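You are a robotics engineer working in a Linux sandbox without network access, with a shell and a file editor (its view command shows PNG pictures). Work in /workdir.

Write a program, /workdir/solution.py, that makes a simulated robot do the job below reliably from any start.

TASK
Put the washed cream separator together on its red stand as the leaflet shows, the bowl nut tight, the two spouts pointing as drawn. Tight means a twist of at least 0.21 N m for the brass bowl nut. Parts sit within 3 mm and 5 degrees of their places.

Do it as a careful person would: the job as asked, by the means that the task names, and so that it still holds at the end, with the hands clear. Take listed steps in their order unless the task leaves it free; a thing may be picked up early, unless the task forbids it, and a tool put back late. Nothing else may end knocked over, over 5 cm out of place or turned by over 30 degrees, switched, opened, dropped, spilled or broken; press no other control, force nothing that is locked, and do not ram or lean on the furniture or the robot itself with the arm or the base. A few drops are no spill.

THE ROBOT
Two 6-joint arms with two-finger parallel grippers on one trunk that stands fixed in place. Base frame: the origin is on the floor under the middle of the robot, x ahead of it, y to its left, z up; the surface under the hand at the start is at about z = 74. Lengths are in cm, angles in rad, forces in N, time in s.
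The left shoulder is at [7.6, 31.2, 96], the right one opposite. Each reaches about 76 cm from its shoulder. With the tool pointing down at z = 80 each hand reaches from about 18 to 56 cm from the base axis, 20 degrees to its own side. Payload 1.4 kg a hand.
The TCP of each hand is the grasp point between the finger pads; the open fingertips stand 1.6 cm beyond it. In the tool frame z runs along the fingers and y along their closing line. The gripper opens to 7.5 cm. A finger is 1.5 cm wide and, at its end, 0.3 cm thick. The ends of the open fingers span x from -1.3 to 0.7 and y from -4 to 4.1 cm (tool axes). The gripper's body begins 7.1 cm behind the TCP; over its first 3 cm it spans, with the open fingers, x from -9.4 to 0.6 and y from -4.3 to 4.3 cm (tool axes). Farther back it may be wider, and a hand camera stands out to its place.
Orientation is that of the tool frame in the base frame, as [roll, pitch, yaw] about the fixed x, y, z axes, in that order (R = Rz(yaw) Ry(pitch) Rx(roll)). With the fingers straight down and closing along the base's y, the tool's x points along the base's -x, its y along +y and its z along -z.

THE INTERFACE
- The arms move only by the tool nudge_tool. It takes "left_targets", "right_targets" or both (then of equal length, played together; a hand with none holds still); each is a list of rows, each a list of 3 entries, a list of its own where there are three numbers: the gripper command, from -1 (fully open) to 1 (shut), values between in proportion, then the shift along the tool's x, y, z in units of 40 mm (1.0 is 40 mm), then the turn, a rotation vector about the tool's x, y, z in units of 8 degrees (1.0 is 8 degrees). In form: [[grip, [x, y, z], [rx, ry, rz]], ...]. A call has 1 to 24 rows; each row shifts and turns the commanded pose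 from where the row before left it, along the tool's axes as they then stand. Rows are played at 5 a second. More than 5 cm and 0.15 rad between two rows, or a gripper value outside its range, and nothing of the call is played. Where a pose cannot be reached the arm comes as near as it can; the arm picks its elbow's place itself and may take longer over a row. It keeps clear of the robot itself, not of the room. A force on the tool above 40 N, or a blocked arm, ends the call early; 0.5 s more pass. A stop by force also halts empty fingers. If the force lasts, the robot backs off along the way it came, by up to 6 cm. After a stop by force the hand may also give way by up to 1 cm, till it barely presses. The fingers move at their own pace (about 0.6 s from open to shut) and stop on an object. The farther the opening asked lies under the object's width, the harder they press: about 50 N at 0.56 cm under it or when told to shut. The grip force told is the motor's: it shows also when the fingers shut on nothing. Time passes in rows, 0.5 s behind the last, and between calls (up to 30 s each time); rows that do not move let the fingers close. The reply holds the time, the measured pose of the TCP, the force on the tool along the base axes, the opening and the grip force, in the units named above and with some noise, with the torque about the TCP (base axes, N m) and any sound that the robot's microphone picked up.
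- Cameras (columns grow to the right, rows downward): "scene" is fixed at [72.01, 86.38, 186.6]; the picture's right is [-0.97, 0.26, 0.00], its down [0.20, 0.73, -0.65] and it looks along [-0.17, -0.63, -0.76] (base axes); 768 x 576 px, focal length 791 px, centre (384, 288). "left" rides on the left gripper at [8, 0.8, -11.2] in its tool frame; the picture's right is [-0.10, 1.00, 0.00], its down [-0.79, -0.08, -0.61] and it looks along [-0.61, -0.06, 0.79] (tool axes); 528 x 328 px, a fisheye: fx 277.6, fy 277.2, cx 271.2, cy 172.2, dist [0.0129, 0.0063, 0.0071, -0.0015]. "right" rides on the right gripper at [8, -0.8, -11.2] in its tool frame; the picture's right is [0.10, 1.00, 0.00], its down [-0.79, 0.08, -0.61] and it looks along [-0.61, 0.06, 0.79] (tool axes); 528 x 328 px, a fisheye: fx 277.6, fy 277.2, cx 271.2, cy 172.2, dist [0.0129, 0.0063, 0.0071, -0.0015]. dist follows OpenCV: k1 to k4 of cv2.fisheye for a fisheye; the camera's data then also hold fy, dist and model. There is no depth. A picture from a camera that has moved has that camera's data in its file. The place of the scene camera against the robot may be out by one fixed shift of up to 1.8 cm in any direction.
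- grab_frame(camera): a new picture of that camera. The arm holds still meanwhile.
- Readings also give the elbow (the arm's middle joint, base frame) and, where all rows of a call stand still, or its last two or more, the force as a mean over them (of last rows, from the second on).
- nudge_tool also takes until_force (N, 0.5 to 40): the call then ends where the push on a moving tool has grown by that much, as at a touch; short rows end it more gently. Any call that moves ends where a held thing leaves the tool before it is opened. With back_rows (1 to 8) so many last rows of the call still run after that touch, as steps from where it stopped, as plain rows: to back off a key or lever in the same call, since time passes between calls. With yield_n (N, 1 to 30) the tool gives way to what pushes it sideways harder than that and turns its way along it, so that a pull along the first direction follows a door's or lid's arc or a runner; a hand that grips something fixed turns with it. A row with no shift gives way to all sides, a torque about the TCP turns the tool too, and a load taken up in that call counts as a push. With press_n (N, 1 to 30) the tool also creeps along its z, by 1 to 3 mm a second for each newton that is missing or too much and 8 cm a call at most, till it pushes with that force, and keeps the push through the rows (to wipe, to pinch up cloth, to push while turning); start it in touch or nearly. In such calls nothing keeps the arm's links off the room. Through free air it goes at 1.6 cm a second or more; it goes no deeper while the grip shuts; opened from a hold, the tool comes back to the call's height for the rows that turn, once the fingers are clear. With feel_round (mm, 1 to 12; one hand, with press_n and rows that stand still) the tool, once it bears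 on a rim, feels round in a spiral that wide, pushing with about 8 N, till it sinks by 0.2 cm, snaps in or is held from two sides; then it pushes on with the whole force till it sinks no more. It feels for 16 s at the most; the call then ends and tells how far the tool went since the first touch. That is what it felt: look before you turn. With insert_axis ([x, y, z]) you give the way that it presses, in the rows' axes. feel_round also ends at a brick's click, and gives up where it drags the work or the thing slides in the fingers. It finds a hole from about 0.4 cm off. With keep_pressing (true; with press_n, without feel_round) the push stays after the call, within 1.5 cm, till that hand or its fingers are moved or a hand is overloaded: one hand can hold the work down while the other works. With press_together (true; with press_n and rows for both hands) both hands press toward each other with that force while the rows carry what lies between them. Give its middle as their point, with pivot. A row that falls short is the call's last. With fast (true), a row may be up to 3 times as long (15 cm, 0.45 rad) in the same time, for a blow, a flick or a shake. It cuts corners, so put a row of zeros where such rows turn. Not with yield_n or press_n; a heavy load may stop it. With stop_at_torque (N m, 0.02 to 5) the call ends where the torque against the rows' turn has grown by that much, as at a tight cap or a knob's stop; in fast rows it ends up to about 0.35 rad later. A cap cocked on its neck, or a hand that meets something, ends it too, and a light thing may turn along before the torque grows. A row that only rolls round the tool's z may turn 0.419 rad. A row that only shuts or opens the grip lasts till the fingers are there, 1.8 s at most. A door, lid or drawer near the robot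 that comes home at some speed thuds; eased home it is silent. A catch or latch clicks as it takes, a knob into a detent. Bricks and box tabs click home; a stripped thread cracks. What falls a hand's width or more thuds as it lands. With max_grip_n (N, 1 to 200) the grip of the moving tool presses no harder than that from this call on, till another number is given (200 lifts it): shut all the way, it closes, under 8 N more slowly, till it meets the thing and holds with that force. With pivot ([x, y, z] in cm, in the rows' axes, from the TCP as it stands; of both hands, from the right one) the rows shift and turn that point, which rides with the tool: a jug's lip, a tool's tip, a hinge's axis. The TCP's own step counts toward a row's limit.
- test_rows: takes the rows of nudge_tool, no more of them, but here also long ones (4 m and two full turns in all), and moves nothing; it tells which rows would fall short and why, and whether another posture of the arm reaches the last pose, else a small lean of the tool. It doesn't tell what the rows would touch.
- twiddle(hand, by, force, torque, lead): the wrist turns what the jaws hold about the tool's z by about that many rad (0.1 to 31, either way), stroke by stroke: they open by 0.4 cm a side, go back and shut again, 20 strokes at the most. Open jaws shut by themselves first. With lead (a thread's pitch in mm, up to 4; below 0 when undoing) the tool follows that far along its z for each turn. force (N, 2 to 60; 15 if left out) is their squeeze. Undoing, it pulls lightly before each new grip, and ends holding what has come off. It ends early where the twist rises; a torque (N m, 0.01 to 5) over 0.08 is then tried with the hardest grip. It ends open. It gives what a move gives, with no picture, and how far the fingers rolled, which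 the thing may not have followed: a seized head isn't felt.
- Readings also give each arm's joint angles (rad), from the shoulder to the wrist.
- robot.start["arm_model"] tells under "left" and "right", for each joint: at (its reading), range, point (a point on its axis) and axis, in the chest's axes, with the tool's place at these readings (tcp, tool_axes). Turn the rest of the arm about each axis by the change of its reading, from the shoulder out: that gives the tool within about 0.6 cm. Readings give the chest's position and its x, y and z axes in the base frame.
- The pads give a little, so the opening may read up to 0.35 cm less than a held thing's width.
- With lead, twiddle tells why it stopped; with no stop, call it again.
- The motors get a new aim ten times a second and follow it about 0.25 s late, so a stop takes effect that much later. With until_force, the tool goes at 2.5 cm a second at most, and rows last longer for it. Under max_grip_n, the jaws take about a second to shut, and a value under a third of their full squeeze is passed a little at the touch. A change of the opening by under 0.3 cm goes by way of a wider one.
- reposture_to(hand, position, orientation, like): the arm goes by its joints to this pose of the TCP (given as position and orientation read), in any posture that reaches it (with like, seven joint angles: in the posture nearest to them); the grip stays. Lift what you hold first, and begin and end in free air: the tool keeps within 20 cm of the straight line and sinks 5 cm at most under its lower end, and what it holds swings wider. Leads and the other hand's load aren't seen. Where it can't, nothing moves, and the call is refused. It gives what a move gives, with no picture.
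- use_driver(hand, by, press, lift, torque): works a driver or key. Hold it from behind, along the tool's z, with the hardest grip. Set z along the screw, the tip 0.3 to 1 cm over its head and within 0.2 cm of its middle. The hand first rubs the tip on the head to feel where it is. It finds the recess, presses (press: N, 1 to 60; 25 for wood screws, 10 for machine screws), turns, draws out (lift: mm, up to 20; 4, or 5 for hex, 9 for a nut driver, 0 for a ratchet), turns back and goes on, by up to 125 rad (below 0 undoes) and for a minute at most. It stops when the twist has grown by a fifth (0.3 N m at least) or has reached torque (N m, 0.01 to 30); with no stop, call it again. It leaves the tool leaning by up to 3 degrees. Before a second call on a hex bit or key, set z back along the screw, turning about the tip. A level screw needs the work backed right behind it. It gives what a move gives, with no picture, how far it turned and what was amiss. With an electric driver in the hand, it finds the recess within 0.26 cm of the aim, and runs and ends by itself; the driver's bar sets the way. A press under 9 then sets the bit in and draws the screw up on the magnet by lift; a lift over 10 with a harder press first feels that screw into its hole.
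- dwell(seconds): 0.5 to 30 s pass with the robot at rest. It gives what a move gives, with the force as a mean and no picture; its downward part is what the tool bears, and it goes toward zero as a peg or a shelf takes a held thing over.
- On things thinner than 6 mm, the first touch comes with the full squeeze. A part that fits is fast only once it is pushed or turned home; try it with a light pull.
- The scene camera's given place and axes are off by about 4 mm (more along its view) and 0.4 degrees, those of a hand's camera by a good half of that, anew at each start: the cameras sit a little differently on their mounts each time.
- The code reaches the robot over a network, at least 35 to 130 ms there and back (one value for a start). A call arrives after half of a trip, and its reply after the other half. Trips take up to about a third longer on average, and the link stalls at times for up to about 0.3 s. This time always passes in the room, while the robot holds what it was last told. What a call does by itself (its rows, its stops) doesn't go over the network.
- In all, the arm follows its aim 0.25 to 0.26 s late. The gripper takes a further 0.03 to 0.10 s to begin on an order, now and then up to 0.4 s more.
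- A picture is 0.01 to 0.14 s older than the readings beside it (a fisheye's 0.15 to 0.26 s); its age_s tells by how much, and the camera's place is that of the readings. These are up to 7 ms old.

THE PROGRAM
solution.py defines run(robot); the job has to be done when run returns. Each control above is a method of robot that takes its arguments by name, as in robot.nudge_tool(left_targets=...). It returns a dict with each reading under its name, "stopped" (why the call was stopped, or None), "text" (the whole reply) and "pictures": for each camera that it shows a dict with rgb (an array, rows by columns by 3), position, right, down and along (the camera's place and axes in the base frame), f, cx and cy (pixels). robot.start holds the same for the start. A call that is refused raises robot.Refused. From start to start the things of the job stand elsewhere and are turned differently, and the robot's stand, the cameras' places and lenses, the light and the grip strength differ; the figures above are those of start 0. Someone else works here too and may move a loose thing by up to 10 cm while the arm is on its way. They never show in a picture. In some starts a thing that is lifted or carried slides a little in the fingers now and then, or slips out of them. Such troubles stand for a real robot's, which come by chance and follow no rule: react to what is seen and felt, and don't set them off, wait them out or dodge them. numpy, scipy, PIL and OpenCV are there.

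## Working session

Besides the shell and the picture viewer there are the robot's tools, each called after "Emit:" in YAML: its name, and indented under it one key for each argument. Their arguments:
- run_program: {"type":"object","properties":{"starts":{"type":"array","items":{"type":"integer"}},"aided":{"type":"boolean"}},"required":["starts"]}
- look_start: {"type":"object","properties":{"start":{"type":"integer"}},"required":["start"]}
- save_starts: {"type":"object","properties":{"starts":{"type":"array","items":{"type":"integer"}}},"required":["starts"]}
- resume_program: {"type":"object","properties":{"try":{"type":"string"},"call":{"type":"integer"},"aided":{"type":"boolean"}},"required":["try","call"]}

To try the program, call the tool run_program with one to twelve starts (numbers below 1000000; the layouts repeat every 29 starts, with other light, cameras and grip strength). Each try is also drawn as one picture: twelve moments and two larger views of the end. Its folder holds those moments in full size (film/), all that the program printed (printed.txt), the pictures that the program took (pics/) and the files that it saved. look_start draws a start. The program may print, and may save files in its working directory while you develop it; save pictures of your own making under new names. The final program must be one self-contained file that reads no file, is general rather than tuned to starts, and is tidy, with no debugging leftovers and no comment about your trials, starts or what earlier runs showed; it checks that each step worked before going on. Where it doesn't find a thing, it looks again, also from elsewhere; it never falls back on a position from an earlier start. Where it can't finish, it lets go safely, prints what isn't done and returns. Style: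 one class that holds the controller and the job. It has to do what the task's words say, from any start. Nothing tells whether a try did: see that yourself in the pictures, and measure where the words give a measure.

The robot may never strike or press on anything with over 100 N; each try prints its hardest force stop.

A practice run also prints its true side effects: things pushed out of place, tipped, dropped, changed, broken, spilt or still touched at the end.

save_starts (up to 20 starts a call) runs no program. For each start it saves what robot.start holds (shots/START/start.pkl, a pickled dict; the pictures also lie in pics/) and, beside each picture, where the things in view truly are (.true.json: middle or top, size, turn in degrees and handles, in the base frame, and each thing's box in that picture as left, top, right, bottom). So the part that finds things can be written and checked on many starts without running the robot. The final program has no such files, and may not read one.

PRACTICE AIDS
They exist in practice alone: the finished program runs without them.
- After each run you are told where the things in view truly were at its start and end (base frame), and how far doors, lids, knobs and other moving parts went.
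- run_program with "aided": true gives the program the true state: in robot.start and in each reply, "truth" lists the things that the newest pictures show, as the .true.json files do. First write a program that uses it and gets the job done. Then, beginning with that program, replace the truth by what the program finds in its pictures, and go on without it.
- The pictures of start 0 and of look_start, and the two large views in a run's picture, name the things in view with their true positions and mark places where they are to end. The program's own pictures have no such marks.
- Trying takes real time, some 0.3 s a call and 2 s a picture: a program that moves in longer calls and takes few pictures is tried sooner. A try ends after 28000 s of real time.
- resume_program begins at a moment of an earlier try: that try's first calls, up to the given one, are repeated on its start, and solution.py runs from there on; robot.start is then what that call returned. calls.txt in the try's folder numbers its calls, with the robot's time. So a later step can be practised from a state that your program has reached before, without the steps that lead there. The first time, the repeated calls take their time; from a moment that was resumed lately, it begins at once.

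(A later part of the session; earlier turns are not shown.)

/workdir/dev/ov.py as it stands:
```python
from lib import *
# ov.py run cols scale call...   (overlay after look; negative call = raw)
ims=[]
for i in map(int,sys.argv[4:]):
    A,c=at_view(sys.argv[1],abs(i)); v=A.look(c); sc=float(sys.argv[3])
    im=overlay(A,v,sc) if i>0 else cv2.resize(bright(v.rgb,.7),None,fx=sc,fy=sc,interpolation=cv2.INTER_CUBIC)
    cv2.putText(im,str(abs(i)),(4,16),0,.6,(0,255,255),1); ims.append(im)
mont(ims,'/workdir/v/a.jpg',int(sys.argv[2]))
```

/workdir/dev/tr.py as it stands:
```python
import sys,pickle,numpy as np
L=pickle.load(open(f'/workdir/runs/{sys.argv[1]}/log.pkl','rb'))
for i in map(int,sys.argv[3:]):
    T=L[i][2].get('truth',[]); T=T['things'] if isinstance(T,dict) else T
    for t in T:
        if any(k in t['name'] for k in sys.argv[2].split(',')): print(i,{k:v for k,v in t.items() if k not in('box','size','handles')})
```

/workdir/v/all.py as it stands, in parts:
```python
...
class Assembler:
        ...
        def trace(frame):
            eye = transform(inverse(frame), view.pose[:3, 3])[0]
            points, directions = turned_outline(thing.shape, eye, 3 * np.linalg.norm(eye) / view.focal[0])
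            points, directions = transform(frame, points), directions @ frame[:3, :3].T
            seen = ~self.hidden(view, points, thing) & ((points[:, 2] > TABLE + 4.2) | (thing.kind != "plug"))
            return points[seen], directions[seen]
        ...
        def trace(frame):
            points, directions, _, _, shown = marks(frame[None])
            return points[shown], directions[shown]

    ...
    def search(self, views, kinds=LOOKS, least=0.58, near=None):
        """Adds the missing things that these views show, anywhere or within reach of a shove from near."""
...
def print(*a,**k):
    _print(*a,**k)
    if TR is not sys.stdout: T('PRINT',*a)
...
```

```bash
cd /workdir; awk '/STEP base/{f=1} /STEP ring/{f=0} f' runs/026_start21/trace.txt | grep -v route | cut -c1-190 | head -24;  awk '/STEP hood/{f=1} /STEP nut/{f=0} f' runs/026_start21/trace.txt | grep -v route | cut -c1-190 | head -70
```

```text
STEP base t 74
PLAN base left cost 0.06 tilt 50 askew -6 floor 2.2 (-0.3 -0.0 3.6) 2.1s
21   l travel (68.9 25.4 86.2) miss (0.00 0.04 0.01) (0.1 0.2 -0.0) F(-6 0 0) Tz-0.02/-0.03 w4.03 g0.0 
22 LOOK left ok 0 lost ['brass disc0.11', 'silver disc0.08', 'base0.27', 'hood0.28'] False 0.27 base(69.21 25.39 74.01) TRUE(-0.71 -0.39 -0.01) tilt0
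23 LOOK scene ok 15 lost [] True 0.54 base(69.22 25.39 74.01) TRUE(-0.72 -0.39 -0.01) tilt0
PRINT Trying again: the base is not where it was.
PLAN base left cost 0.07 tilt 52 askew 14 floor 2.2 (-0.3 -0.0 3.6) 0.6s
24   l travel (69.0 25.3 86.2) miss (0.10 0.03 0.01) (-0.1 -0.2 0.4) F(1 -1 0) Tz-0.03/0.0 w4.03 g0.1 
25 LOOK left ok 2 lost [] True 0.37 base(69.32 25.46 74.01) TRUE(-0.82 -0.46 -0.01) tilt0
26   l pick (69.0 25.4 84.6) miss (0.04 0.07 -0.12) (-0.1 -0.0 0.3) F(-1 0 2) Tz-0.05/-0.03 w4.03 g0.1 
27   l pick (69.0 25.4 77.6) miss (-0.01 -0.02 -0.07) (0.1 -0.0 -0.2) F(-8 2 3) Tz-0.05/0.0 w4.03 g0.1 
28   l shut F(-6 1 1) Tz-0.03/-0.03 w1.12 g51.2 
29   l pick (69.1 25.4 80.2) miss (0.25 -0.11 0.61) (-0.1 -1.0 -0.1) F(5 -1 -4) Tz-0.03/-0.01 w1.12 g50.9 
30 LOOK left ok 3 lost ['brass disc0.08'] True 0.48 base(69.05 25.58 75.78) lean1.0 TRUE(-0.85 -0.58 -0.08) tilt1
31 LOOK scene ok 16 lost [] True 0.48 base(68.97 25.58 75.79) lean0.9 TRUE(-0.77 -0.58 -0.09) tilt1
32   l travel (53.4 8.8 88.5) miss (0.66 -0.35 0.46) (-0.5 -1.5 -0.2) F(-4 1 -1) Tz0.05/-0.02 w1.12 g51.2 
33 LOOK left ok 5 lost [] True 0.44 base(52.88 9.18 84.47) lean1.6 TRUE(-0.68 -0.78 -0.27) tilt2
34 LOOK scene ok 16 lost [] True 0.53 base(52.91 9.17 84.47) lean1.5 TRUE(-0.61 -0.77 -0.17) tilt2
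35   l lower (53.6 8.7 87.0) miss (-0.11 0.04 -0.07) (0.1 0.1 -0.1) F(-3 1 0) Tz0.0/0.02 w1.12 g51.4 
36 LOOK left ok 5 lost [] True 0.46 base(53.95 8.63 83.38) lean0.1 TRUE(-0.75 -0.73 -0.18) tilt0
37 LOOK scene ok 17 lost [] True 0.50 base(53.97 8.63 83.37) lean0.1 TRUE(-0.77 -0.73 -0.17) tilt0
38   l settle (53.7 8.7 86.9) miss (-0.15 0.01 -0.12) (0.1 0.1 0.0) F(-0 -0 0) Tz0.02/0.01 w1.12 g50.8 
39   l settle (53.7 8.7 86.9) miss (0.04 0.01 0.08) (0.1 0.0 0.0) F(1 -1 -0) Tz0.03/0.01 w1.12 g51.3 
40   l lower (53.7 8.7 85.8) miss (-0.05 0.03 -0.47) (0.2 0.3 0.1) F(-6 3 9) Tz0.03/-0.03 w1.12 g51.1 
STEP hood t 1098
334   l travel (32.0 18.0 101.0) miss (0.09 -0.05 -0.02) (0.3 0.3 0.2) F(-0 0 -0) Tz-0.01/-0.01 w6.99 g0.1 
335 LOOK left ok 10 lost [] None - brass disc(53.72 8.10 85.70) TRUE(-0.72 -0.00 0.00) tilt0
336   l travel (19.6 6.7 101.0) miss (0.17 -0.08 -0.08) (0.5 0.3 0.2) F(-1 2 -2) Tz-0.07/0.02 w6.99 g0.1 
337 LOOK left ok 8 lost [] None - brass disc(53.71 8.06 85.70) TRUE(-0.71 0.04 0.00) tilt0
338   l travel (32.0 37.1 101.0) miss (0.17 -0.19 0.25) (0.3 0.1 -0.3) F(3 -0 2) Tz0.02/0.02 w6.99 g0.0 
339 LOOK left ok 7 lost [] None - brass disc(53.72 8.07 85.70) TRUE(-0.72 0.03 0.00) tilt0
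340   l travel (17.0 53.6 100.0) miss (0.03 -0.23 0.24) (0.1 0.2 -0.1) F(-1 -2 -1) Tz0.02/-0.02 w7.48 g0.1 
341   r travel (35.0 -7.0 101.0) miss (-0.08 -0.01 -0.03) (-0.2 0.2 0.0) F(-3 -2 -2) Tz0.02/0.0 w7.49 g0.1 
342 LOOK right ok 7 lost [] None - brass disc(53.72 8.03 85.70) TRUE(-0.72 0.07 0.00) tilt0
343   r travel (19.1 -1.9 101.0) miss (0.11 -0.13 0.07) (-0.2 0.1 -0.4) F(1 3 2) Tz0.01/0.0 w7.49 g0.0 
344 LOOK right ok 5 lost [] None - brass disc(53.72 8.01 85.70) TRUE(-0.72 0.09 0.00) tilt0
345   r travel (30.3 -10.7 101.0) miss (0.02 0.03 -0.13) (-0.4 0.1 0.1) F(-3 -2 -3) Tz0.0/-0.01 w7.49 g0.0 
346 LOOK right ok 4 lost [] None - brass disc(53.72 8.02 85.70) TRUE(-0.72 0.08 0.00) tilt0
347   r travel (37.0 -30.9 101.0) miss (0.11 0.16 0.03) (0.2 -0.2 0.2) F(-1 -0 0) Tz-0.06/0.03 w7.49 g0.1 
348 LOOK right ok 7 lost [] None - brass disc(53.72 8.02 85.69) TRUE(-0.72 0.08 0.01) tilt0
349   r travel (17.0 -53.6 100.0) miss (-0.08 0.14 -0.05) (0.2 0.4 0.1) F(-1 3 -2) Tz-0.02/0.03 w7.49 g0.1 
350 LOOK scene ok 9 lost [] None - brass disc(53.73 8.02 85.69) TRUE(-0.73 0.08 0.01) tilt0
PLAN hood right cost 0.79 tilt 68 askew 2 floor 5.2 (-0.8 -0.0 6.3) 1.5s
352   r travel (70.1 3.9 83.1) miss (-0.09 -0.10 -0.27) (-0.4 0.6 -0.1) F(-6 -3 1) Tz-0.03/0.01 w5.52 g0.1 
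353 LOOK right ok 2 lost ['yellow spout0.09', 'nut0.22', 'hood0.24'] False 0.24 hood(70.79 4.23 73.99) TRUE(-0.79 0.37 0.01) tilt0
354 LOOK scene ok 10 lost [] True 0.34 hood(70.82 4.24 73.98) TRUE(-0.82 0.36 0.02) tilt0
PRINT Trying again: the hood is not where it was.
355   l travel (32.0 17.9 101.0) miss (0.04 -0.10 -0.07) (0.2 -0.1 0.7) F(2 -1 2) Tz-0.07/-0.02 w7.48 g0.0 
356 LOOK left ok 8 lost ['tank0.27'] None - hood(70.83 4.22 73.98) TRUE(-0.83 0.38 0.02) tilt0
357   l travel (19.5 6.6 101.0) miss (0.03 -0.18 0.09) (0.3 -0.0 0.3) F(-2 2 -1) Tz-0.02/-0.01 w7.48 g0.0 
358 LOOK left ok 7 lost [] None - hood(70.82 4.19 73.98) TRUE(-0.82 0.41 0.02) tilt0
359   l travel (32.1 37.0 101.0) miss (0.08 -0.11 0.27) (0.1 -0.1 -0.2) F(-2 0 -0) Tz0.05/0.02 w7.48 g0.1 
360 LOOK left ok 7 lost [] None - hood(70.82 4.20 73.98) TRUE(-0.82 0.40 0.02) tilt0
361   l travel (17.0 53.6 100.0) miss (-0.00 0.01 0.34) (0.3 0.1 -0.3) F(2 2 2) Tz0.04/0.0 w7.48 g0.0 
362   r travel (34.9 -7.1 101.0) miss (-0.11 0.11 -0.16) (-0.3 0.4 -0.3) F(1 -1 -0) Tz0.03/-0.01 w5.52 g0.1 
363 LOOK right ok 5 lost [] None - hood(70.82 4.21 73.98) TRUE(-0.82 0.39 0.02) tilt0
364   r travel (19.1 -2.0 101.0) miss (-0.02 -0.16 0.06) (-0.3 0.1 -0.1) F(1 2 2) Tz0.02/0.0 w5.52 g0.0 
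365 LOOK right ok 4 lost [] None - hood(70.83 4.20 73.98) TRUE(-0.83 0.40 0.02) tilt0
366   r travel (30.2 -10.8 101.0) miss (0.13 -0.08 -0.12) (-0.2 0.2 0.0) F(-3 -2 -2) Tz-0.05/0.03 w5.52 g0.1 
367 LOOK right ok 4 lost [] None - hood(70.83 4.21 73.98) TRUE(-0.83 0.39 0.02) tilt0
368   r travel (36.9 -30.9 101.0) miss (0.21 0.20 -0.08) (0.2 -0.3 0.2) F(-2 -0 -2) Tz-0.01/0.03 w5.52 g0.0 
369 LOOK right ok 6 lost [] None - hood(70.83 4.20 73.98) TRUE(-0.83 0.40 0.02) tilt0
370   r travel (17.0 -53.6 100.0) miss (-0.01 0.02 -0.12) (-0.1 0.2 0.2) F(-1 3 -1) Tz-0.04/0.0 w7.5 g0.1 
371 LOOK scene ok 9 lost [] None - hood(70.84 4.20 73.98) TRUE(-0.84 0.40 0.02) tilt0
PLAN hood left cost 0.92 tilt 68 askew -18 floor 5.2 (-0.8 -0.0 6.3) 1.2s
373   l travel (70.2 4.8 83.1) miss (0.12 0.05 -0.14) (0.3 -0.0 -0.0) F(-7 2 2) Tz-0.03/-0.01 w5.67 g0.1 
374 LOOK left ok 2 lost ['stand0.18', 'float0.08', 'hood0.24'] False 0.24 hood(70.99 4.20 73.99) TRUE(-0.99 0.40 0.01) tilt0
375 LOOK scene ok 8 lost ['hood0.28'] False 0.28 hood(71.00 4.21 73.99) TRUE(-1.00 0.39 0.01) tilt0
PRINT Trying again: the hood is not where it was.
376   l travel (32.2 17.9 101.0) miss (0.04 0.04 -0.14) (0.3 0.3 0.3) F(3 0 1) Tz-0.05/-0.03 w5.57 g0.0 
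377 LOOK left ok 9 lost [] None - hood(71.00 4.21 73.99) TRUE(-1.00 0.39 0.01) tilt0
378   l travel (19.6 6.6 101.0) miss (0.05 0.14 -0.05) (0.5 0.1 0.3) F(-2 2 -2) Tz-0.04/-0.02 w5.57 g0.0 
379 LOOK left ok 8 lost [] None - hood(70.99 4.18 73.99) TRUE(-0.99 0.42 0.01) tilt0
380   l travel (32.1 37.0 101.0) miss (0.31 -0.16 0.12) (0.3 -0.0 -0.6) F(3 1 2) Tz0.06/0.0 w5.57 g0.0 
381 LOOK left ok 7 lost [] None - hood(71.00 4.19 73.99) TRUE(-1.00 0.41 0.01) tilt0
382   l travel (17.0 53.6 100.0) miss (0.16 -0.16 0.10) (0.1 0.0 -0.4) F(-1 -4 -2) Tz0.02/-0.02 w7.46 g0.0 
383   r travel (35.1 -7.1 101.0) miss (0.01 -0.22 -0.19) (-0.3 0.2 0.1) F(-4 -2 -2) Tz0.0/0.06 w7.5 g0.1 
384 LOOK right ok 6 lost [] None - hood(71.00 4.18 73.99) TRUE(-1.00 0.42 0.01) tilt0
385   r travel (19.1 -1.9 101.0) miss (-0.16 0.01 0.26) (-0.1 -0.1 -0.2) F(1 3 1) Tz-0.02/0.06 w7.5 g0.1 
386 LOOK right ok 4 lost [] None - hood(71.00 4.19 73.99) TRUE(-1.00 0.41 0.01) tilt0
387   r travel (30.4 -10.8 101.0) miss (-0.25 -0.02 0.09) (-0.2 0.1 0.1) F(-3 -2 -2) Tz-0.04/0.06 w7.5 g0.0 
388 LOOK right ok 4 lost [] None - hood(71.00 4.19 73.99) TRUE(-1.00 0.41 0.01) tilt0
389   r travel (37.0 -31.0 101.0) miss (-0.01 0.10 0.11) (0.3 -0.3 0.2) F(-1 -1 0) Tz-0.01/0.02 w7.5 g0.1 
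390 LOOK right ok 6 lost [] None - hood(70.99 4.18 73.99) TRUE(-0.99 0.42 0.01) tilt0
391   r travel (17.0 -53.6 100.0) miss (0.01 0.02 -0.07) (0.2 0.5 0.1) F(-0 2 -1) Tz-0.01/0.03 w7.5 g0.1 
392 LOOK scene ok 9 lost [] None - hood(71.00 4.18 73.99) TRUE(-1.00 0.42 0.01) tilt0
PLAN hood right cost 1.23 tilt 68 askew 2 floor 5.2 (-0.8 -0.0 6.3) 0.7s
394   r travel (70.3 3.7 83.1) miss (-0.07 -0.09 -0.36) (-0.4 0.3 0.1) F(-7 -4 2) Tz-0.03/0.01 w5.57 g0.1 
395 LOOK right ok 3 lost ['yellow spout0.08', 'nut0.11'] True 0.30 hood(70.98 4.11 73.98) TRUE(-0.98 0.49 0.02) tilt0
396   r pick (70.3 3.7 81.5) miss (0.03 0.09 0.40) (0.4 -0.4 0.2) F(-11 -5 3) Tz0.0/0.06 w5.57 g0.0 
397   r settle (70.3 3.7 81.5) miss (-0.07 0.02 0.10) (0.2 -0.1 0.1) F(-2 -2 0) Tz-0.02/0.05 w5.57 g0.0 
398   r pick (70.3 3.7 80.3) miss (-0.01 0.06 -0.33) (-0.1 0.2 -0.2) F(-1 -0 2) Tz-0.03/0.07 w5.57 g0.1 
399   r settle (70.3 3.7 80.3) miss (0.10 -0.06 0.17) (0.1 -0.1 -0.0) F(-8 -5 2) Tz0.02/0.04 w5.57 g0.1 
400   r settle (70.3 3.7 80.3) miss (-0.07 -0.01 -0.03) (-0.1 0.2 -0.0) F(-7 -4 2) Tz-0.01/0.05 w5.57 g0.1 
```

```bash
cd /workdir/dev; python ov.py 026_start21 2 1.5 22 25 353 374 -353 -374
```

```text
(no output)
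```

View /workdir/v/a.jpg

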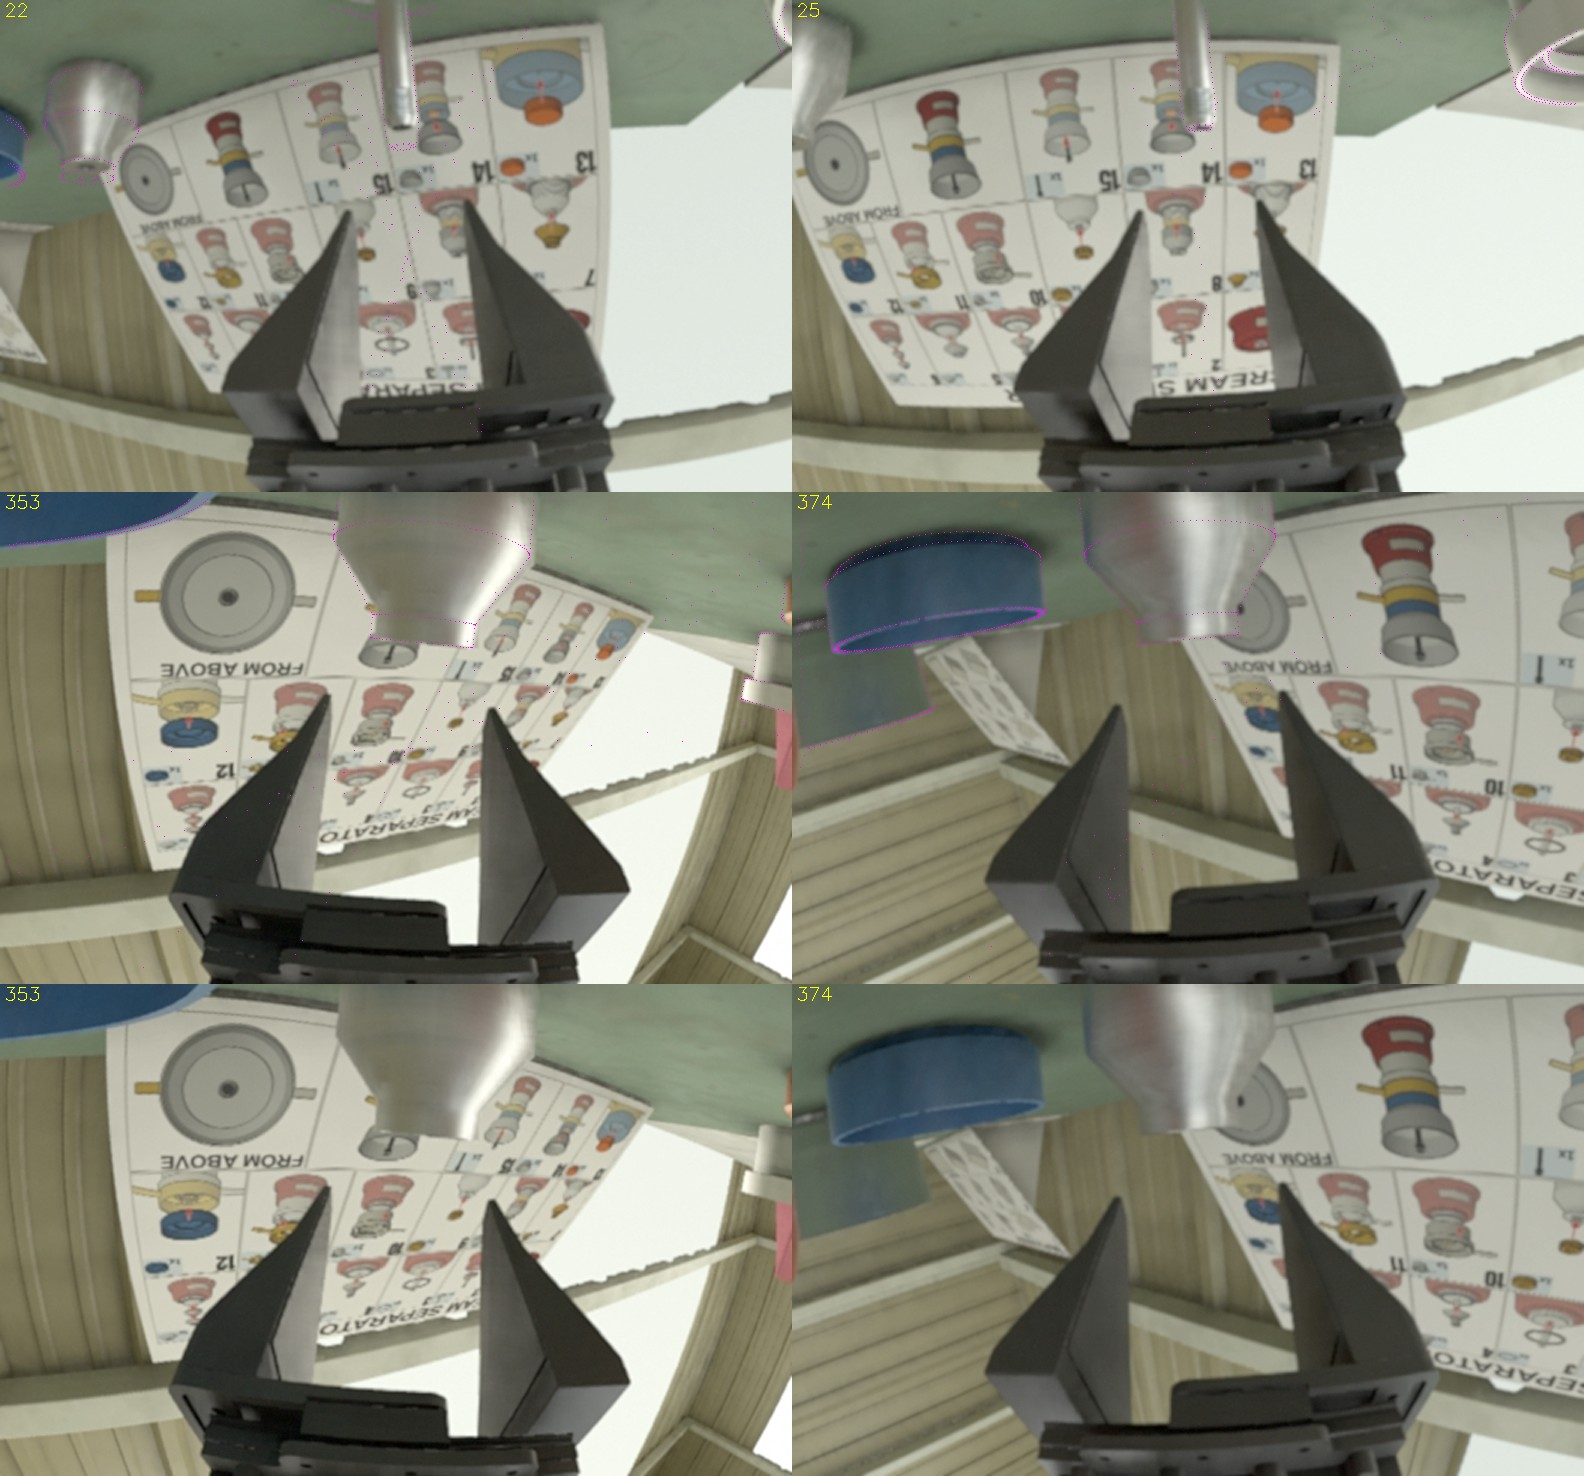

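```bash
cd /workdir/dev; sed -i 's/; _L.clear()//' prof.py; python prof.py 026_start25 22 2>&1 | cut -c1-150 | grep -v '^$'; ls -la ../runs/026_start25/log.pkl ../runs/026_start21/log.pkl
```

```text
after import 87
after log 267
survey cpu 173.23114824700002 traced MB [0, 265] 19
         15777149 function calls in 169.871 seconds
   Ordered by: cumulative time
   List reduced from 351 to 16 due to restriction <16>
   ncalls  tottime  percall  cumtime  percall filename:lineno(function)
        1    0.001    0.001  169.871  169.871 /workdir/v/all.py:1148(survey)
        3    0.031    0.010  109.757   36.586 /workdir/v/all.py:1109(search)
     5895    3.475    0.001   72.246    0.012 /workdir/v/all.py:566(likeness)
       47    0.954    0.020   68.431    1.456 /workdir/v/all.py:580(likely_places)
       12    0.006    0.000   48.424    4.035 /workdir/v/all.py:1464(travel)
        1    0.001    0.001   47.705   47.705 /workdir/v/all.py:1133(look_round)
       12    0.157    0.013   45.280    3.773 /workdir/v/all.py:1365(route)
     6951   14.289    0.002   33.838    0.005 /workdir/v/all.py:348(turned_outline)
      431    0.376    0.001   32.166    0.075 /workdir/v/all.py:1219(risk)
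      175    0.017    0.000   32.014    0.183 /workdir/v/all.py:1040(examine)
     3887    2.182    0.001   27.619    0.007 /workdir/v/all.py:167(joint_errors)
      189    0.005    0.000   22.410    0.119 /workdir/v/all.py:946(sight)
     1875    0.199    0.000   18.763    0.010 /workdir/v/all.py:743(tool)
      452    0.107    0.000   18.244    0.040 /workdir/v/all.py:905(locate)
      455    0.247    0.001   17.773    0.039 /workdir/v/all.py:752(joints)
fetch cpu 26.647933846 [0, 56]
         813181 function calls in 23.789 seconds
   Ordered by: internal time
   List reduced from 177 to 12 due to restriction <12>
   ncalls  tottime  percall  cumtime  percall filename:lineno(function)
     9847    6.484    0.001    6.484    0.001 {method 'reduce' of 'numpy.ufunc' objects}
      106    4.756    0.045   15.792    0.149 /workdir/v/all.py:1203(gaps)
      212    2.134    0.010    2.462    0.012 /workdir/v/all.py:94(distances)
     6360    0.923    0.000    1.080    0.000 /workdir/v/all.py:62(transform)
     2968    0.916    0.000    1.212    0.000 /workdir/v/all.py:253(gap_to)
      742    0.860    0.001    1.916    0.003 /workdir/v/all.py:134(joints_for)
      530    0.593    0.001    1.839    0.003 /workdir/v/all.py:153(arm_chain)
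      424    0.484    0.001    4.832    0.011 /workdir/v/all.py:167(joint_errors)
      106    0.381    0.004   23.414    0.221 /workdir/v/all.py:1219(risk)
-rw-r--r-- 1 agent agent 457098053 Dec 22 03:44 ../runs/026_start21/log.pkl
-rw-r--r-- 1 agent agent 171425113 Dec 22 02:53 ../runs/026_start25/log.pkl
```

```bash
cd /workdir/dev; cat > tm.py <<'E'
import pickle,sys,re,collections
run=sys.argv[1]
L=pickle.load(open(f'/workdir/runs/{run}/log.pkl','rb'))
lab={}
for l in open(f'/workdir/runs/{run}/trace.txt'):
    m=re.match(r'(\d+)\s+(?:[lr] (\w+)|LOOK)',l)
    if m: lab[int(m[1])]=m[2] or 'look'
tot=collections.defaultdict(lambda:[0,0,0]); t=0
for i in range(1,len(L)):
    n,k,r,_=L[i]; j=i
    while j not in lab and j<len(L): j+=1
    a=lab.get(j,'?'); rows=len(k.get('left_targets',k.get('right_targets',[])))
    if 'time_s' in r: tot[a][1]+=r['time_s']-t; t=r['time_s']
    tot[a][0]+=1; tot[a][2]+=rows
for a,v in sorted(tot.items(),key=lambda x:-x[1][1]): print(a,v[0],'calls %.0f s'%v[1],v[2],'rows')
print([k for k in L[3][2]],[k for n,_,k,_ in L if n=='grab_frame'][0].keys())
E
python tm.py 026_start25
```

```text
travel 95 calls 740 s 1436 rows
settle 143 calls 423 s 300 rows
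lower 87 calls 339 s 637 rows
screw 67 calls 272 s 886 rows
pick 57 calls 189 s 317 rows
open 57 calls 176 s 74 rows
withdraw 18 calls 129 s 173 rows
shut 54 calls 124 s 108 rows
put 2 calls 11 s 18 rows
steady_bowl 2 calls 8 s 14 rows
tighten 2 calls 6 s 14 rows
recover 1 calls 2 s 4 rows
look 199 calls 0 s 0 rows
['stopped', 'text', 'taken', 'truth', 'pictures'] dict_keys(['stopped', 'text', 'taken', 'truth', 'pictures'])
```

```bash
cd /workdir; grep -n -B12 -A22 "PRINT Trying again: the silver" runs/026_start3/trace.txt | grep -v route | cut -c1-200; python - <<'E'
import pickle
for run,idx in (('026_start25',(62,)),):
    L=pickle.load(open(f'/workdir/runs/{run}/log.pkl','rb'))
    for i in idx: print(len(L[i][1]['right_targets']),L[i][2]['text'][:900], L[i][2]['pictures'].keys())
E
grep -h -o "the held thing left[^;]*" runs/*/trace.txt | sort | uniq -c; grep -l "slipped" runs/*/printed.txt
```

```text
208-148   l lower (52.4 3.8 85.4) miss (-0.08 0.08 -0.41) (0.5 0.6 0.0) F(-2 2 4) Tz0.06/-0.04 w6.37 g12.4 
209-149   l lower (52.4 3.8 85.0) miss (-0.15 0.06 -0.43) (0.5 0.8 0.2) F(-2 1 3) Tz0.04/0.0 w6.41 g12.9 
210-151   l lower (52.4 3.8 85.0) miss (0.10 0.04 0.01) (0.2 0.0 0.4) F(-1 1 1) Tz0.03/0.0 w6.41 g13.3 
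211-152 LOOK left ok 7 lost ['stand0.36', 'brass disc0.14'] True 0.52 silver disc(53.61 2.98 83.45) lean2.1 TRUE(-0.41 -0.18 -0.05) tilt0
212-LOWER silver disc True (0, 0)
213-153   l open F(0 -0 -3) Tz-0.04/0.03 w7.02 g0.1 
214-154 LOOK left ok 8 lost ['brass disc0.17'] True 0.58 silver disc(53.50 3.05 83.38) TRUE(-0.40 -0.25 0.02) tilt0
215-MISFIT silver disc 1.55 (-0.09 0.06 0.01) lean (4.6) silver disc(53.50 3.05 83.38) TRUE(-0.40 -0.25 0.02) tilt0
216-155   l shut F(1 -0 -0) Tz-0.01/-0.03 w1.73 g12.2 
217-156   l put (52.6 3.5 94.1) miss (0.10 -0.12 0.10) (-0.2 -0.3 -0.3) F(0 -1 1) Tz-0.02/0.01 w1.73 g12.0 
219-157   l travel (52.3 3.7 94.1) miss (0.10 -0.03 0.14) (-0.4 -0.5 0.4) F(3 -3 -3) Tz-0.07/0.0 w1.73 g11.6 
220:PRINT Trying again: the silver disc has slipped out of the fingers.
221-158   l open F(2 -2 -1) Tz-0.05/0.01 w7.04 g0.1 
222-159   l recover (52.1 3.7 97.1) miss (0.02 -0.02 -0.03) (0.2 0.3 0.1) F(-1 -0 -3) Tz0.01/-0.02 w7.04 g0.1 
224-160   l travel (48.3 6.1 94.7) miss (0.22 -0.13 -0.31) (0.3 0.2 -0.7) F(0 -1 1) Tz0.07/0.03 w7.51 g0.0 
225-161 LOOK left ok 11 lost [] True 0.59 silver disc(53.46 3.12 83.56) TRUE(-0.46 -0.12 -0.16) tilt0
226-MISFIT silver disc 0.67 (-0.12 0.11 0.20) lean (0.6) silver disc(53.46 3.12 83.56) TRUE(-0.46 -0.12 -0.16) tilt0
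227-CK 3 161
228-STEP silver disc t 588
229-PLAN silver disc left cost 0.03 tilt 40 askew 22 floor -0.6 (-0.7 -0.0 0.9) 1.9s
231-162   l travel (34.4 39.1 82.2) miss (0.31 -0.02 -0.01) (0.3 -0.2 -0.2) F(2 0 -1) Tz0.02/0.04 w7.22 g0.0 
232-163 LOOK left ok 5 lost [] True 0.83 silver disc(35.07 39.54 76.83) TRUE(-0.57 -0.14 -0.03) tilt0
233-164   l pick (34.5 39.1 80.6) miss (-0.09 0.15 0.01) (0.1 0.1 0.0) F(0 -0 2) Tz0.0/0.04 w7.22 g0.1 
234-165   l settle (34.5 39.1 80.6) miss (-0.07 0.02 0.03) (0.2 0.2 -0.1) F(0 -1 2) Tz0.01/-0.02 w7.22 g0.1 
235-166   l pick (34.5 39.1 77.8) miss (-0.02 -0.06 0.02) (0.1 0.2 -0.3) F(1 -2 3) Tz0.0/0.01 w7.22 g0.1 
236-167   l shut F(-1 -0 0) Tz0.01/0.0 w5.25 g8.3 
237-168   l pick (34.5 39.1 81.1) miss (-0.01 0.00 -0.05) (-0.1 0.1 0.0) F(1 1 -3) Tz0.01/-0.02 w5.25 g8.3 
238-169 LOOK left ok 5 lost [] True 0.74 silver disc(35.11 39.63 80.16) lean1.1 TRUE(-0.71 -0.23 -0.06) tilt0
240-170   l travel (52.9 3.4 93.6) miss (0.14 -0.11 -0.23) (0.3 0.0 -0.6) F(-0 -0 2) Tz0.03/0.03 w5.24 g7.5 
241-171 LOOK left ok 9 lost [] True 0.49 silver disc(53.47 3.34 92.90) lean0.3 TRUE(-0.67 -0.14 -0.10) tilt0
242-172   l lower (52.9 3.4 92.1) miss (0.03 0.02 -0.03) (-0.1 0.1 -0.0) F(0 1 1) Tz0.04/0.0 w5.24 g7.6 
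16 time_s: 236.3
left_position: [15.9, 53.55, 100.1]
left_orientation: [3.079, 0.157, -2.03]
left_wrist_force: [-0.6, 0.1, 0.1]
left_ft_torque: [-0.03, 0.0, -0.01]
left_width: 7.53
left_grip_force: 0.1
left_joint angles: [-1.131, -0.04, 0.0, 1.768, 1.255, 1.63, -0.019]
left_elbow: [6.25, 30.9, 122.43]
right_position: [33.21, 0.16, 97.68]
right_orientation: [-3.084, 0.826, -2.196]
right_wrist_force: [1.9, 2.9, 0.2]
right_ft_torque: [-0.03, -0.03, -0.01]
right_width: 4.69
right_grip_force: 0.1
right_joint angles: [0.836, -0.028, 0.0, 2.047, 0.295, 1.548, -0.073]
right_elbow: [6.76, -29.19, 122.24]
right joints allow a turn about the tool's z of: [2.094, -1.92]
chest position: [0.0, 0.0, 95.99]
chest axes: [[1.0, 0.0, 0.0], [0.0, 1.0, 0.0], [0.0, 0.0, 1.0]]
stopped in row 9 (right hand): the held thing left the tool; the commanded pose is now the measured one dict_keys([])
      4 the held thing left the tool
runs/024_start26/printed.txt
runs/025_start0/printed.txt
runs/026_start12/printed.txt
runs/026_start25/printed.txt
runs/026_start3/printed.txt
```

```bash
cd /workdir; python - <<'E'
import re,glob,collections
W=collections.defaultdict(list); M=collections.defaultdict(list)
for f in sorted(glob.glob('runs/0[12]*/trace.txt')):
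    kind=None
    for l in open(f):
        m=re.match(r'PLAN (.*?) (left|right) .*floor (\S+)',l)
        if m: kind=m[1]+' '+m[3]
        if 'TURNPLAN' in l: kind=None
        m=re.search(r' shut .* w([\d.]+) g',l)
        if m and kind: W[kind].append(float(m[1]))
        m=re.match(r'MISFIT (.*?) (None|[\d.]+) ',l)
        if m and '026' in f: M[m[1]].append(m[2])
for k,v in W.items(): print(k,sorted(v))
for k,v in M.items(): print(k,v)
E
```

```text
white spout 5.1 [0.17, 0.24, 0.24, 0.25, 0.26, 0.27, 0.27, 0.28, 0.3, 0.33, 0.42, 0.5, 0.52]
yellow spout 1.9 [0.26, 0.27, 0.29, 0.3, 0.31, 0.32, 0.33, 0.34, 0.34, 0.36, 0.37]
chamber 1.7 [0.24, 0.27, 0.28, 0.29, 0.3, 0.32, 0.37, 0.38]
float 0.8 [5.02, 5.03, 5.04, 5.06, 5.06, 5.06, 5.08, 5.08, 5.09, 5.09, 5.1]
tank 6.2 [0.27, 0.31, 0.35, 0.37, 0.39, 0.39, 0.46, 0.48]
plug 7.7 [0.0, 2.08, 2.08, 2.08, 2.08, 2.09, 2.09, 2.1, 2.11, 2.11, 2.11, 2.12, 2.12, 2.13]
base 2.2 [1.11, 1.12, 1.12]
ring -0.1 [6.4, 6.4, 6.43, 6.43, 6.5, 6.52, 6.52]
holder 2.1 [1.69, 1.7, 1.71, 1.73, 1.73, 1.74]
base 5.6 [0.0, 1.07, 1.11, 1.11, 1.11, 1.12, 1.12, 1.12, 1.13, 1.14, 1.14, 1.14, 1.14, 1.15, 1.16, 1.17, 1.17]
silver disc -0.5 [5.21, 5.22, 5.22, 5.24, 5.24, 5.24, 5.27, 5.29, 5.29, 5.29, 5.3, 5.33]
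brass disc -0.5 [5.24, 5.28]
hood 5.2 [3.23, 3.31, 3.32, 3.33, 3.33, 3.34, 3.34, 3.35, 3.39]
nut 0.2 [2.86, 2.87, 2.87, 2.87, 2.87, 2.91, 2.93, 2.94, 2.94]
hood 0.8 [6.29, 6.31, 6.31, 6.31, 6.33, 6.34, 6.34]
ring 0.1 [6.39, 6.4, 6.41, 6.41, 6.42, 6.44, 6.44, 6.47, 6.48, 6.49, 6.49, 6.51, 6.51, 6.52, 6.52, 6.55, 6.56, 6.8]
nut 0.3 [2.88, 2.93, 2.93]
silver disc -0.6 [1.73, 5.21, 5.22, 5.22, 5.23, 5.23, 5.24, 5.25, 5.26, 5.26, 5.27, 5.27, 5.27, 5.28, 5.29, 5.29, 5.3, 5.3, 5.31, 5.32, 6.37]
brass disc -0.6 [5.25, 5.26, 5.28]
nut 0.4 [2.83, 2.89, 2.91]
base ['0.57', '0.72', '0.41', '0.52']
ring ['1.74', '0.78', '1.42', '0.89', '1.17', '0.27']
holder ['0.44', '0.93', '0.71']
silver disc ['None', '0.95', '0.85', '1.02', '0.94', '0.55', '0.56', '0.54', '0.78', '0.78', '0.45', '0.40', '0.43', '0.38', '1.90', '1.55', '0.67', '0.42', '0.54', '0.61', '0.63', '0.59']
brass disc ['0.37', '0.26', '0.40']
hood ['0.40', '0.47', '0.54']
nut ['0.43', '0.39', '0.68']
white spout ['1.05', '0.93', '0.40']
yellow spout ['0.27', '0.35']
chamber ['0.33', '0.46']
float ['0.78', '0.82']
tank ['0.95', '0.67']
plug ['None', 'None', 'None', '0.54']
```

```bash
cd /workdir; awk '/STEP silver/{n++} n==1' runs/026_start3/trace.txt | grep -v route | cut -c1-200 | head -36; python dev/tr.py 026_start3 silver,ring,holder 136 138 143 152| grep -v "'centre': \[[2-4]" | cut -c1-150; grep MISFIT runs/026_start{3,25}/trace.txt | grep -E "disc|holder|float|hood" | cut -c18-170
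```

```text
STEP silver disc t 412
PLAN silver disc left cost 0.08 tilt 40 askew 28 floor -0.6 (-0.7 -0.0 0.9) 2.2s
113   l travel (34.7 30.9 82.2) miss (0.00 0.03 -0.21) (0.1 -0.1 0.2) F(0 -0 2) Tz-0.02/0.02 w6.99 g0.0 
114 LOOK left ok 11 lost [] True 0.79 silver disc(35.27 31.08 76.83) TRUE(-0.47 -0.08 -0.03) tilt0
115   l pick (34.6 30.7 80.6) miss (0.06 0.11 0.01) (0.2 -0.1 -0.1) F(-0 1 2) Tz-0.04/0.01 w6.99 g0.1 
116   l pick (34.6 30.7 77.8) miss (0.02 -0.06 0.01) (0.2 0.0 -0.4) F(-1 -1 3) Tz-0.01/-0.02 w6.99 g0.0 
117   l shut F(2 -2 1) Tz0.04/0.04 w5.29 g13.5 
118   l pick (34.7 30.8 81.2) miss (0.04 -0.08 0.06) (-0.1 0.1 -0.1) F(0 -1 -3) Tz0.01/0.01 w5.29 g13.6 
119 LOOK left ok 8 lost [] True 0.70 silver disc(35.21 31.26 80.09) lean1.0 TRUE(-0.61 -0.16 -0.09) tilt0
120   l travel (52.9 3.3 93.6) miss (0.10 -0.28 -0.23) (0.2 -0.0 -0.5) F(-7 3 -2) Tz0.08/0.01 w5.29 g13.3 
121 LOOK left ok 9 lost [] True 0.48 silver disc(53.57 3.57 92.97) lean0.7 TRUE(-0.57 -0.17 -0.17) tilt1
122   l lower (52.9 3.5 92.0) miss (0.07 0.12 0.04) (-0.2 -0.4 0.4) F(2 -1 1) Tz-0.06/0.01 w5.29 g13.2 
123 LOOK left ok 9 lost [] True 0.46 silver disc(53.43 3.12 90.95) lean0.7 TRUE(-0.53 -0.12 -0.15) tilt0
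124   l settle (53.0 3.4 92.0) miss (-0.07 -0.04 0.07) (-0.3 0.1 0.1) F(3 -1 0) Tz0.05/0.02 w5.29 g13.2 
125   l settle (53.0 3.4 92.0) miss (-0.03 -0.05 0.10) (-0.1 -0.2 0.2) F(4 -3 0) Tz-0.03/0.03 w5.29 g13.2 
126   l settle (53.0 3.4 92.0) miss (0.10 0.06 -0.01) (-0.0 0.2 0.0) F(2 0 -1) Tz-0.07/0.02 w5.29 g13.7 
127   l settle (53.0 3.4 92.0) miss (-0.07 -0.04 -0.11) (0.3 0.4 -0.2) F(-2 1 -1) Tz-0.02/0.03 w5.29 g13.1 
128   l lower (53.0 3.4 90.3) miss (0.07 0.03 -0.25) (-0.1 -0.1 -0.2) F(-0 0 1) Tz-0.03/0.02 w5.29 g12.7 
129   l settle (53.0 3.4 90.2) miss (0.02 -0.01 0.07) (-0.1 -0.1 -0.3) F(-1 -0 1) Tz-0.02/0.01 w5.29 g13.8 
130   l lower (53.0 3.4 87.4) miss (-0.11 0.06 -0.08) (0.5 -0.1 0.1) F(-0 -1 1) Tz0.01/0.01 w5.29 g13.9 
131   l settle (53.0 3.4 87.3) miss (-0.01 0.06 -0.01) (0.1 -0.2 -0.1) F(0 1 1) Tz0.01/0.01 w5.29 g13.4 
132   l lower (53.0 3.4 85.2) miss (0.01 0.01 0.07) (-0.2 -0.2 0.1) F(0 0 2) Tz0.04/0.04 w5.29 g13.5 
133   l lower (53.0 3.4 84.8) miss (-0.02 0.00 -0.08) (-0.0 0.0 0.2) F(-0 -0 2) Tz-0.01/0.01 w5.29 g13.4 
134 LOOK left ok 8 lost [] True 0.57 silver disc(53.46 3.06 83.88) lean0.2 TRUE(-0.46 -0.16 -0.08) tilt0
LOWER silver disc True (0, 0)
135   l open F(1 -0 1) Tz-0.03/0.02 w6.95 g0.0 
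136 LOOK left ok 8 lost [] True 0.39 silver disc(53.29 3.23 83.51) TRUE(-0.29 -0.33 -0.11) tilt0
MISFIT silver disc 1.90 (-0.29 0.20 0.14) lean (5.7) silver disc(53.29 3.23 83.51) TRUE(-0.29 -0.33 -0.11) tilt0
137   l shut F(4 -3 1) Tz-0.01/0.02 w6.37 g12.6 
138   l put (52.9 3.4 93.6) miss (-0.05 -0.05 -0.08) (0.2 0.2 0.1) F(-1 1 -2) Tz-0.02/-0.01 w6.37 g12.8 
139   l travel (53.0 3.4 93.6) miss (-0.06 -0.02 -0.39) (0.2 0.5 0.2) F(-4 2 -1) Tz0.0/-0.01 w6.37 g12.6 
140 LOOK left ok 8 lost ['ring0.24'] True 0.61 silver disc(53.41 3.19 92.28) lean34.4 TRUE(-0.41 -0.29 -8.88) tilt0
141   l travel (52.4 3.7 93.9) miss (0.01 -0.22 -0.23) (-0.1 0.0 -0.1) F(1 -0 2) Tz0.02/-0.01 w6.37 g12.5 
142 LOOK left ok 4 lost ['brass disc0.08'] True 0.49 silver disc(53.40 3.35 92.76) lean2.9 TRUE(-0.40 -0.45 -9.36) tilt0
143   l lower (52.4 3.8 92.3) miss (0.03 0.10 -0.03) (-0.3 -0.1 0.3) F(0 0 3) Tz0.01/0.0 w6.37 g12.9 
144 LOOK left ok 3 lost ['silver disc0.12', 'brass disc0.13'] True 0.48 silver disc(53.58 3.10 91.16) lean0.5 TRUE(-0.58 -0.20 -7.76) tilt0
136 {'name': 'black sealing ring', 'centre': [53.1, 2.9, 82.8], 'yaw': -85.0, 'tilt': 0, 'foot_top_z': [82.6, 83.1]}
136 {'name': 'disc holder', 'centre': [53.0, 2.9, 85.3], 'yaw': -46.0, 'tilt': 0, 'foot_top_z': [83.0, 87.6]}
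136 {'name': 'silver disc', 'centre': [53.0, 2.9, 84.3], 'yaw': -149.0, 'tilt': 0, 'foot_top_z': [83.4, 85.2]}
138 {'name': 'black sealing ring', 'centre': [53.1, 2.8, 91.9], 'yaw': -85.0, 'tilt': 0, 'foot_top_z': [91.6, 92.2]}
138 {'name': 'disc holder', 'centre': [53.0, 2.9, 85.3], 'yaw': -46.0, 'tilt': 0, 'foot_top_z': [83.0, 87.6]}
138 {'name': 'silver disc', 'centre': [53.0, 2.9, 84.3], 'yaw': -149.0, 'tilt': 0, 'foot_top_z': [83.4, 85.2]}
143 {'name': 'black sealing ring', 'centre': [53.4, 2.9, 91.6], 'yaw': -90.0, 'tilt': 37, 'foot_top_z': [88.6, 94.6]}
143 {'name': 'disc holder', 'centre': [53.0, 2.9, 85.3], 'yaw': -46.0, 'tilt': 0, 'foot_top_z': [83.0, 87.6]}
143 {'name': 'silver disc', 'centre': [53.0, 2.9, 84.3], 'yaw': -149.0, 'tilt': 0, 'foot_top_z': [83.4, 85.2]}
152 {'name': 'black sealing ring', 'centre': [53.2, 2.8, 84.1], 'yaw': -85.0, 'tilt': 10, 'foot_top_z': [83.0, 85.1]}
152 {'name': 'disc holder', 'centre': [53.1, 2.9, 85.3], 'yaw': -48.0, 'tilt': 0, 'foot_top_z': [83.0, 87.6]}
152 {'name': 'silver disc', 'centre': [53.2, 2.8, 84.3], 'yaw': -149.0, 'tilt': 0, 'foot_top_z': [83.4, 85.2]}
race.txt:MISFIT holder 0.71 (-0.15 0.14 0.21) lean (0.5) holder(53.46 3.28 83.20) TRUE(-0.36 -0.38 -0.20) tilt0
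race.txt:MISFIT silver disc 1.90 (-0.29 0.20 0.14) lean (5.7) silver disc(53.29 3.23 83.51) TRUE(-0.29 -0.33 -0.11) tilt0
race.txt:MISFIT silver disc 1.55 (-0.09 0.06 0.01) lean (4.6) silver disc(53.50 3.05 83.38) TRUE(-0.40 -0.25 0.02) tilt0
race.txt:MISFIT silver disc 0.67 (-0.12 0.11 0.20) lean (0.6) silver disc(53.46 3.12 83.56) TRUE(-0.46 -0.12 -0.16) tilt0
race.txt:MISFIT silver disc 0.42 (-0.16 0.08 0.13) lean (0.7) silver disc(53.46 3.11 83.87) TRUE(-0.56 -0.11 -0.07) tilt0
race.txt:MISFIT silver disc 0.54 (-0.22 0.13 0.16) lean (0.4) silver disc(53.36 3.20 84.29) TRUE(-0.56 -0.20 -0.09) tilt0
race.txt:MISFIT silver disc 0.61 (-0.13 0.12 0.18) lean (0.4) silver disc(53.41 3.21 84.69) TRUE(-0.41 -0.21 -0.09) tilt0
race.txt:MISFIT silver disc 0.63 (-0.16 0.18 0.19) lean (0.5) silver disc(53.34 3.31 85.07) TRUE(-0.34 -0.31 -0.17) tilt0
race.txt:MISFIT silver disc 0.59 (-0.12 0.15 0.18) lean (0.4) silver disc(53.30 3.33 85.44) TRUE(-0.30 -0.33 -0.14) tilt0
race.txt:MISFIT brass disc 0.40 (-0.08 0.10 0.12) lean (0.3) brass disc(53.30 3.30 85.77) TRUE(-0.30 -0.30 -0.07) tilt0
race.txt:MISFIT hood 0.54 (-0.04 0.09 0.16) lean (0.8) hood(53.27 3.35 83.21) TRUE(-0.07 -0.45 -0.11) tilt0
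trace.txt:MISFIT holder 0.93 (-0.29 -0.06 0.28) lean (0.5) holder(47.99 -2.18 83.21) TRUE(0.01 0.28 -0.21) tilt0
trace.txt:MISFIT silver disc 0.78 (-0.06 -0.01 0.06) lean (2.3) silver disc(48.20 -2.13 83.37) TRUE(-0.10 0.13 0.03) tilt0
trace.txt:MISFIT silver disc 0.78 (-0.35 0.24 -0.58) lean (2.3) silver disc(47.81 -1.85 83.13) TRUE(0.29 -0.15 0.27) tilt0
trace.txt:MISFIT silver disc 0.45 (-0.09 0.03 0.13) lean (0.7) silver disc(48.06 -2.02 84.22) TRUE(-0.06 0.02 -0.02) tilt0
trace.txt:MISFIT silver disc 0.40 (-0.09 0.03 0.12) lean (0.9) silver disc(48.05 -1.99 84.60) TRUE(-0.05 -0.01 0.00) tilt0
trace.txt:MISFIT silver disc 0.43 (-0.05 -0.02 0.13) lean (1.0) silver disc(48.13 -2.00 84.99) TRUE(-0.03 0.00 -0.09) tilt0
trace.txt:MISFIT silver disc 0.38 (-0.01 0.03 0.11) lean (1.0) silver disc(48.19 -1.95 85.36) TRUE(-0.09 -0.05 -0.06) tilt0
trace.txt:MISFIT brass disc 0.26 (-0.02 0.14 0.08) lean (0.3) brass disc(48.18 -1.84 85.72) TRUE(-0.08 -0.16 -0.02) tilt0
trace.txt:MISFIT hood 0.47 (-0.01 0.12 0.14) lean (0.9) hood(48.17 -1.87 83.18) TRUE(-0.07 -0.03 -0.08) tilt0
trace.txt:MISFIT float 0.82 (0.26 -0.06 -0.01) lean (1.7) float(48.51 -1.99 91.34) TRUE(-0.41 -0.11 0.06) tilt0
```

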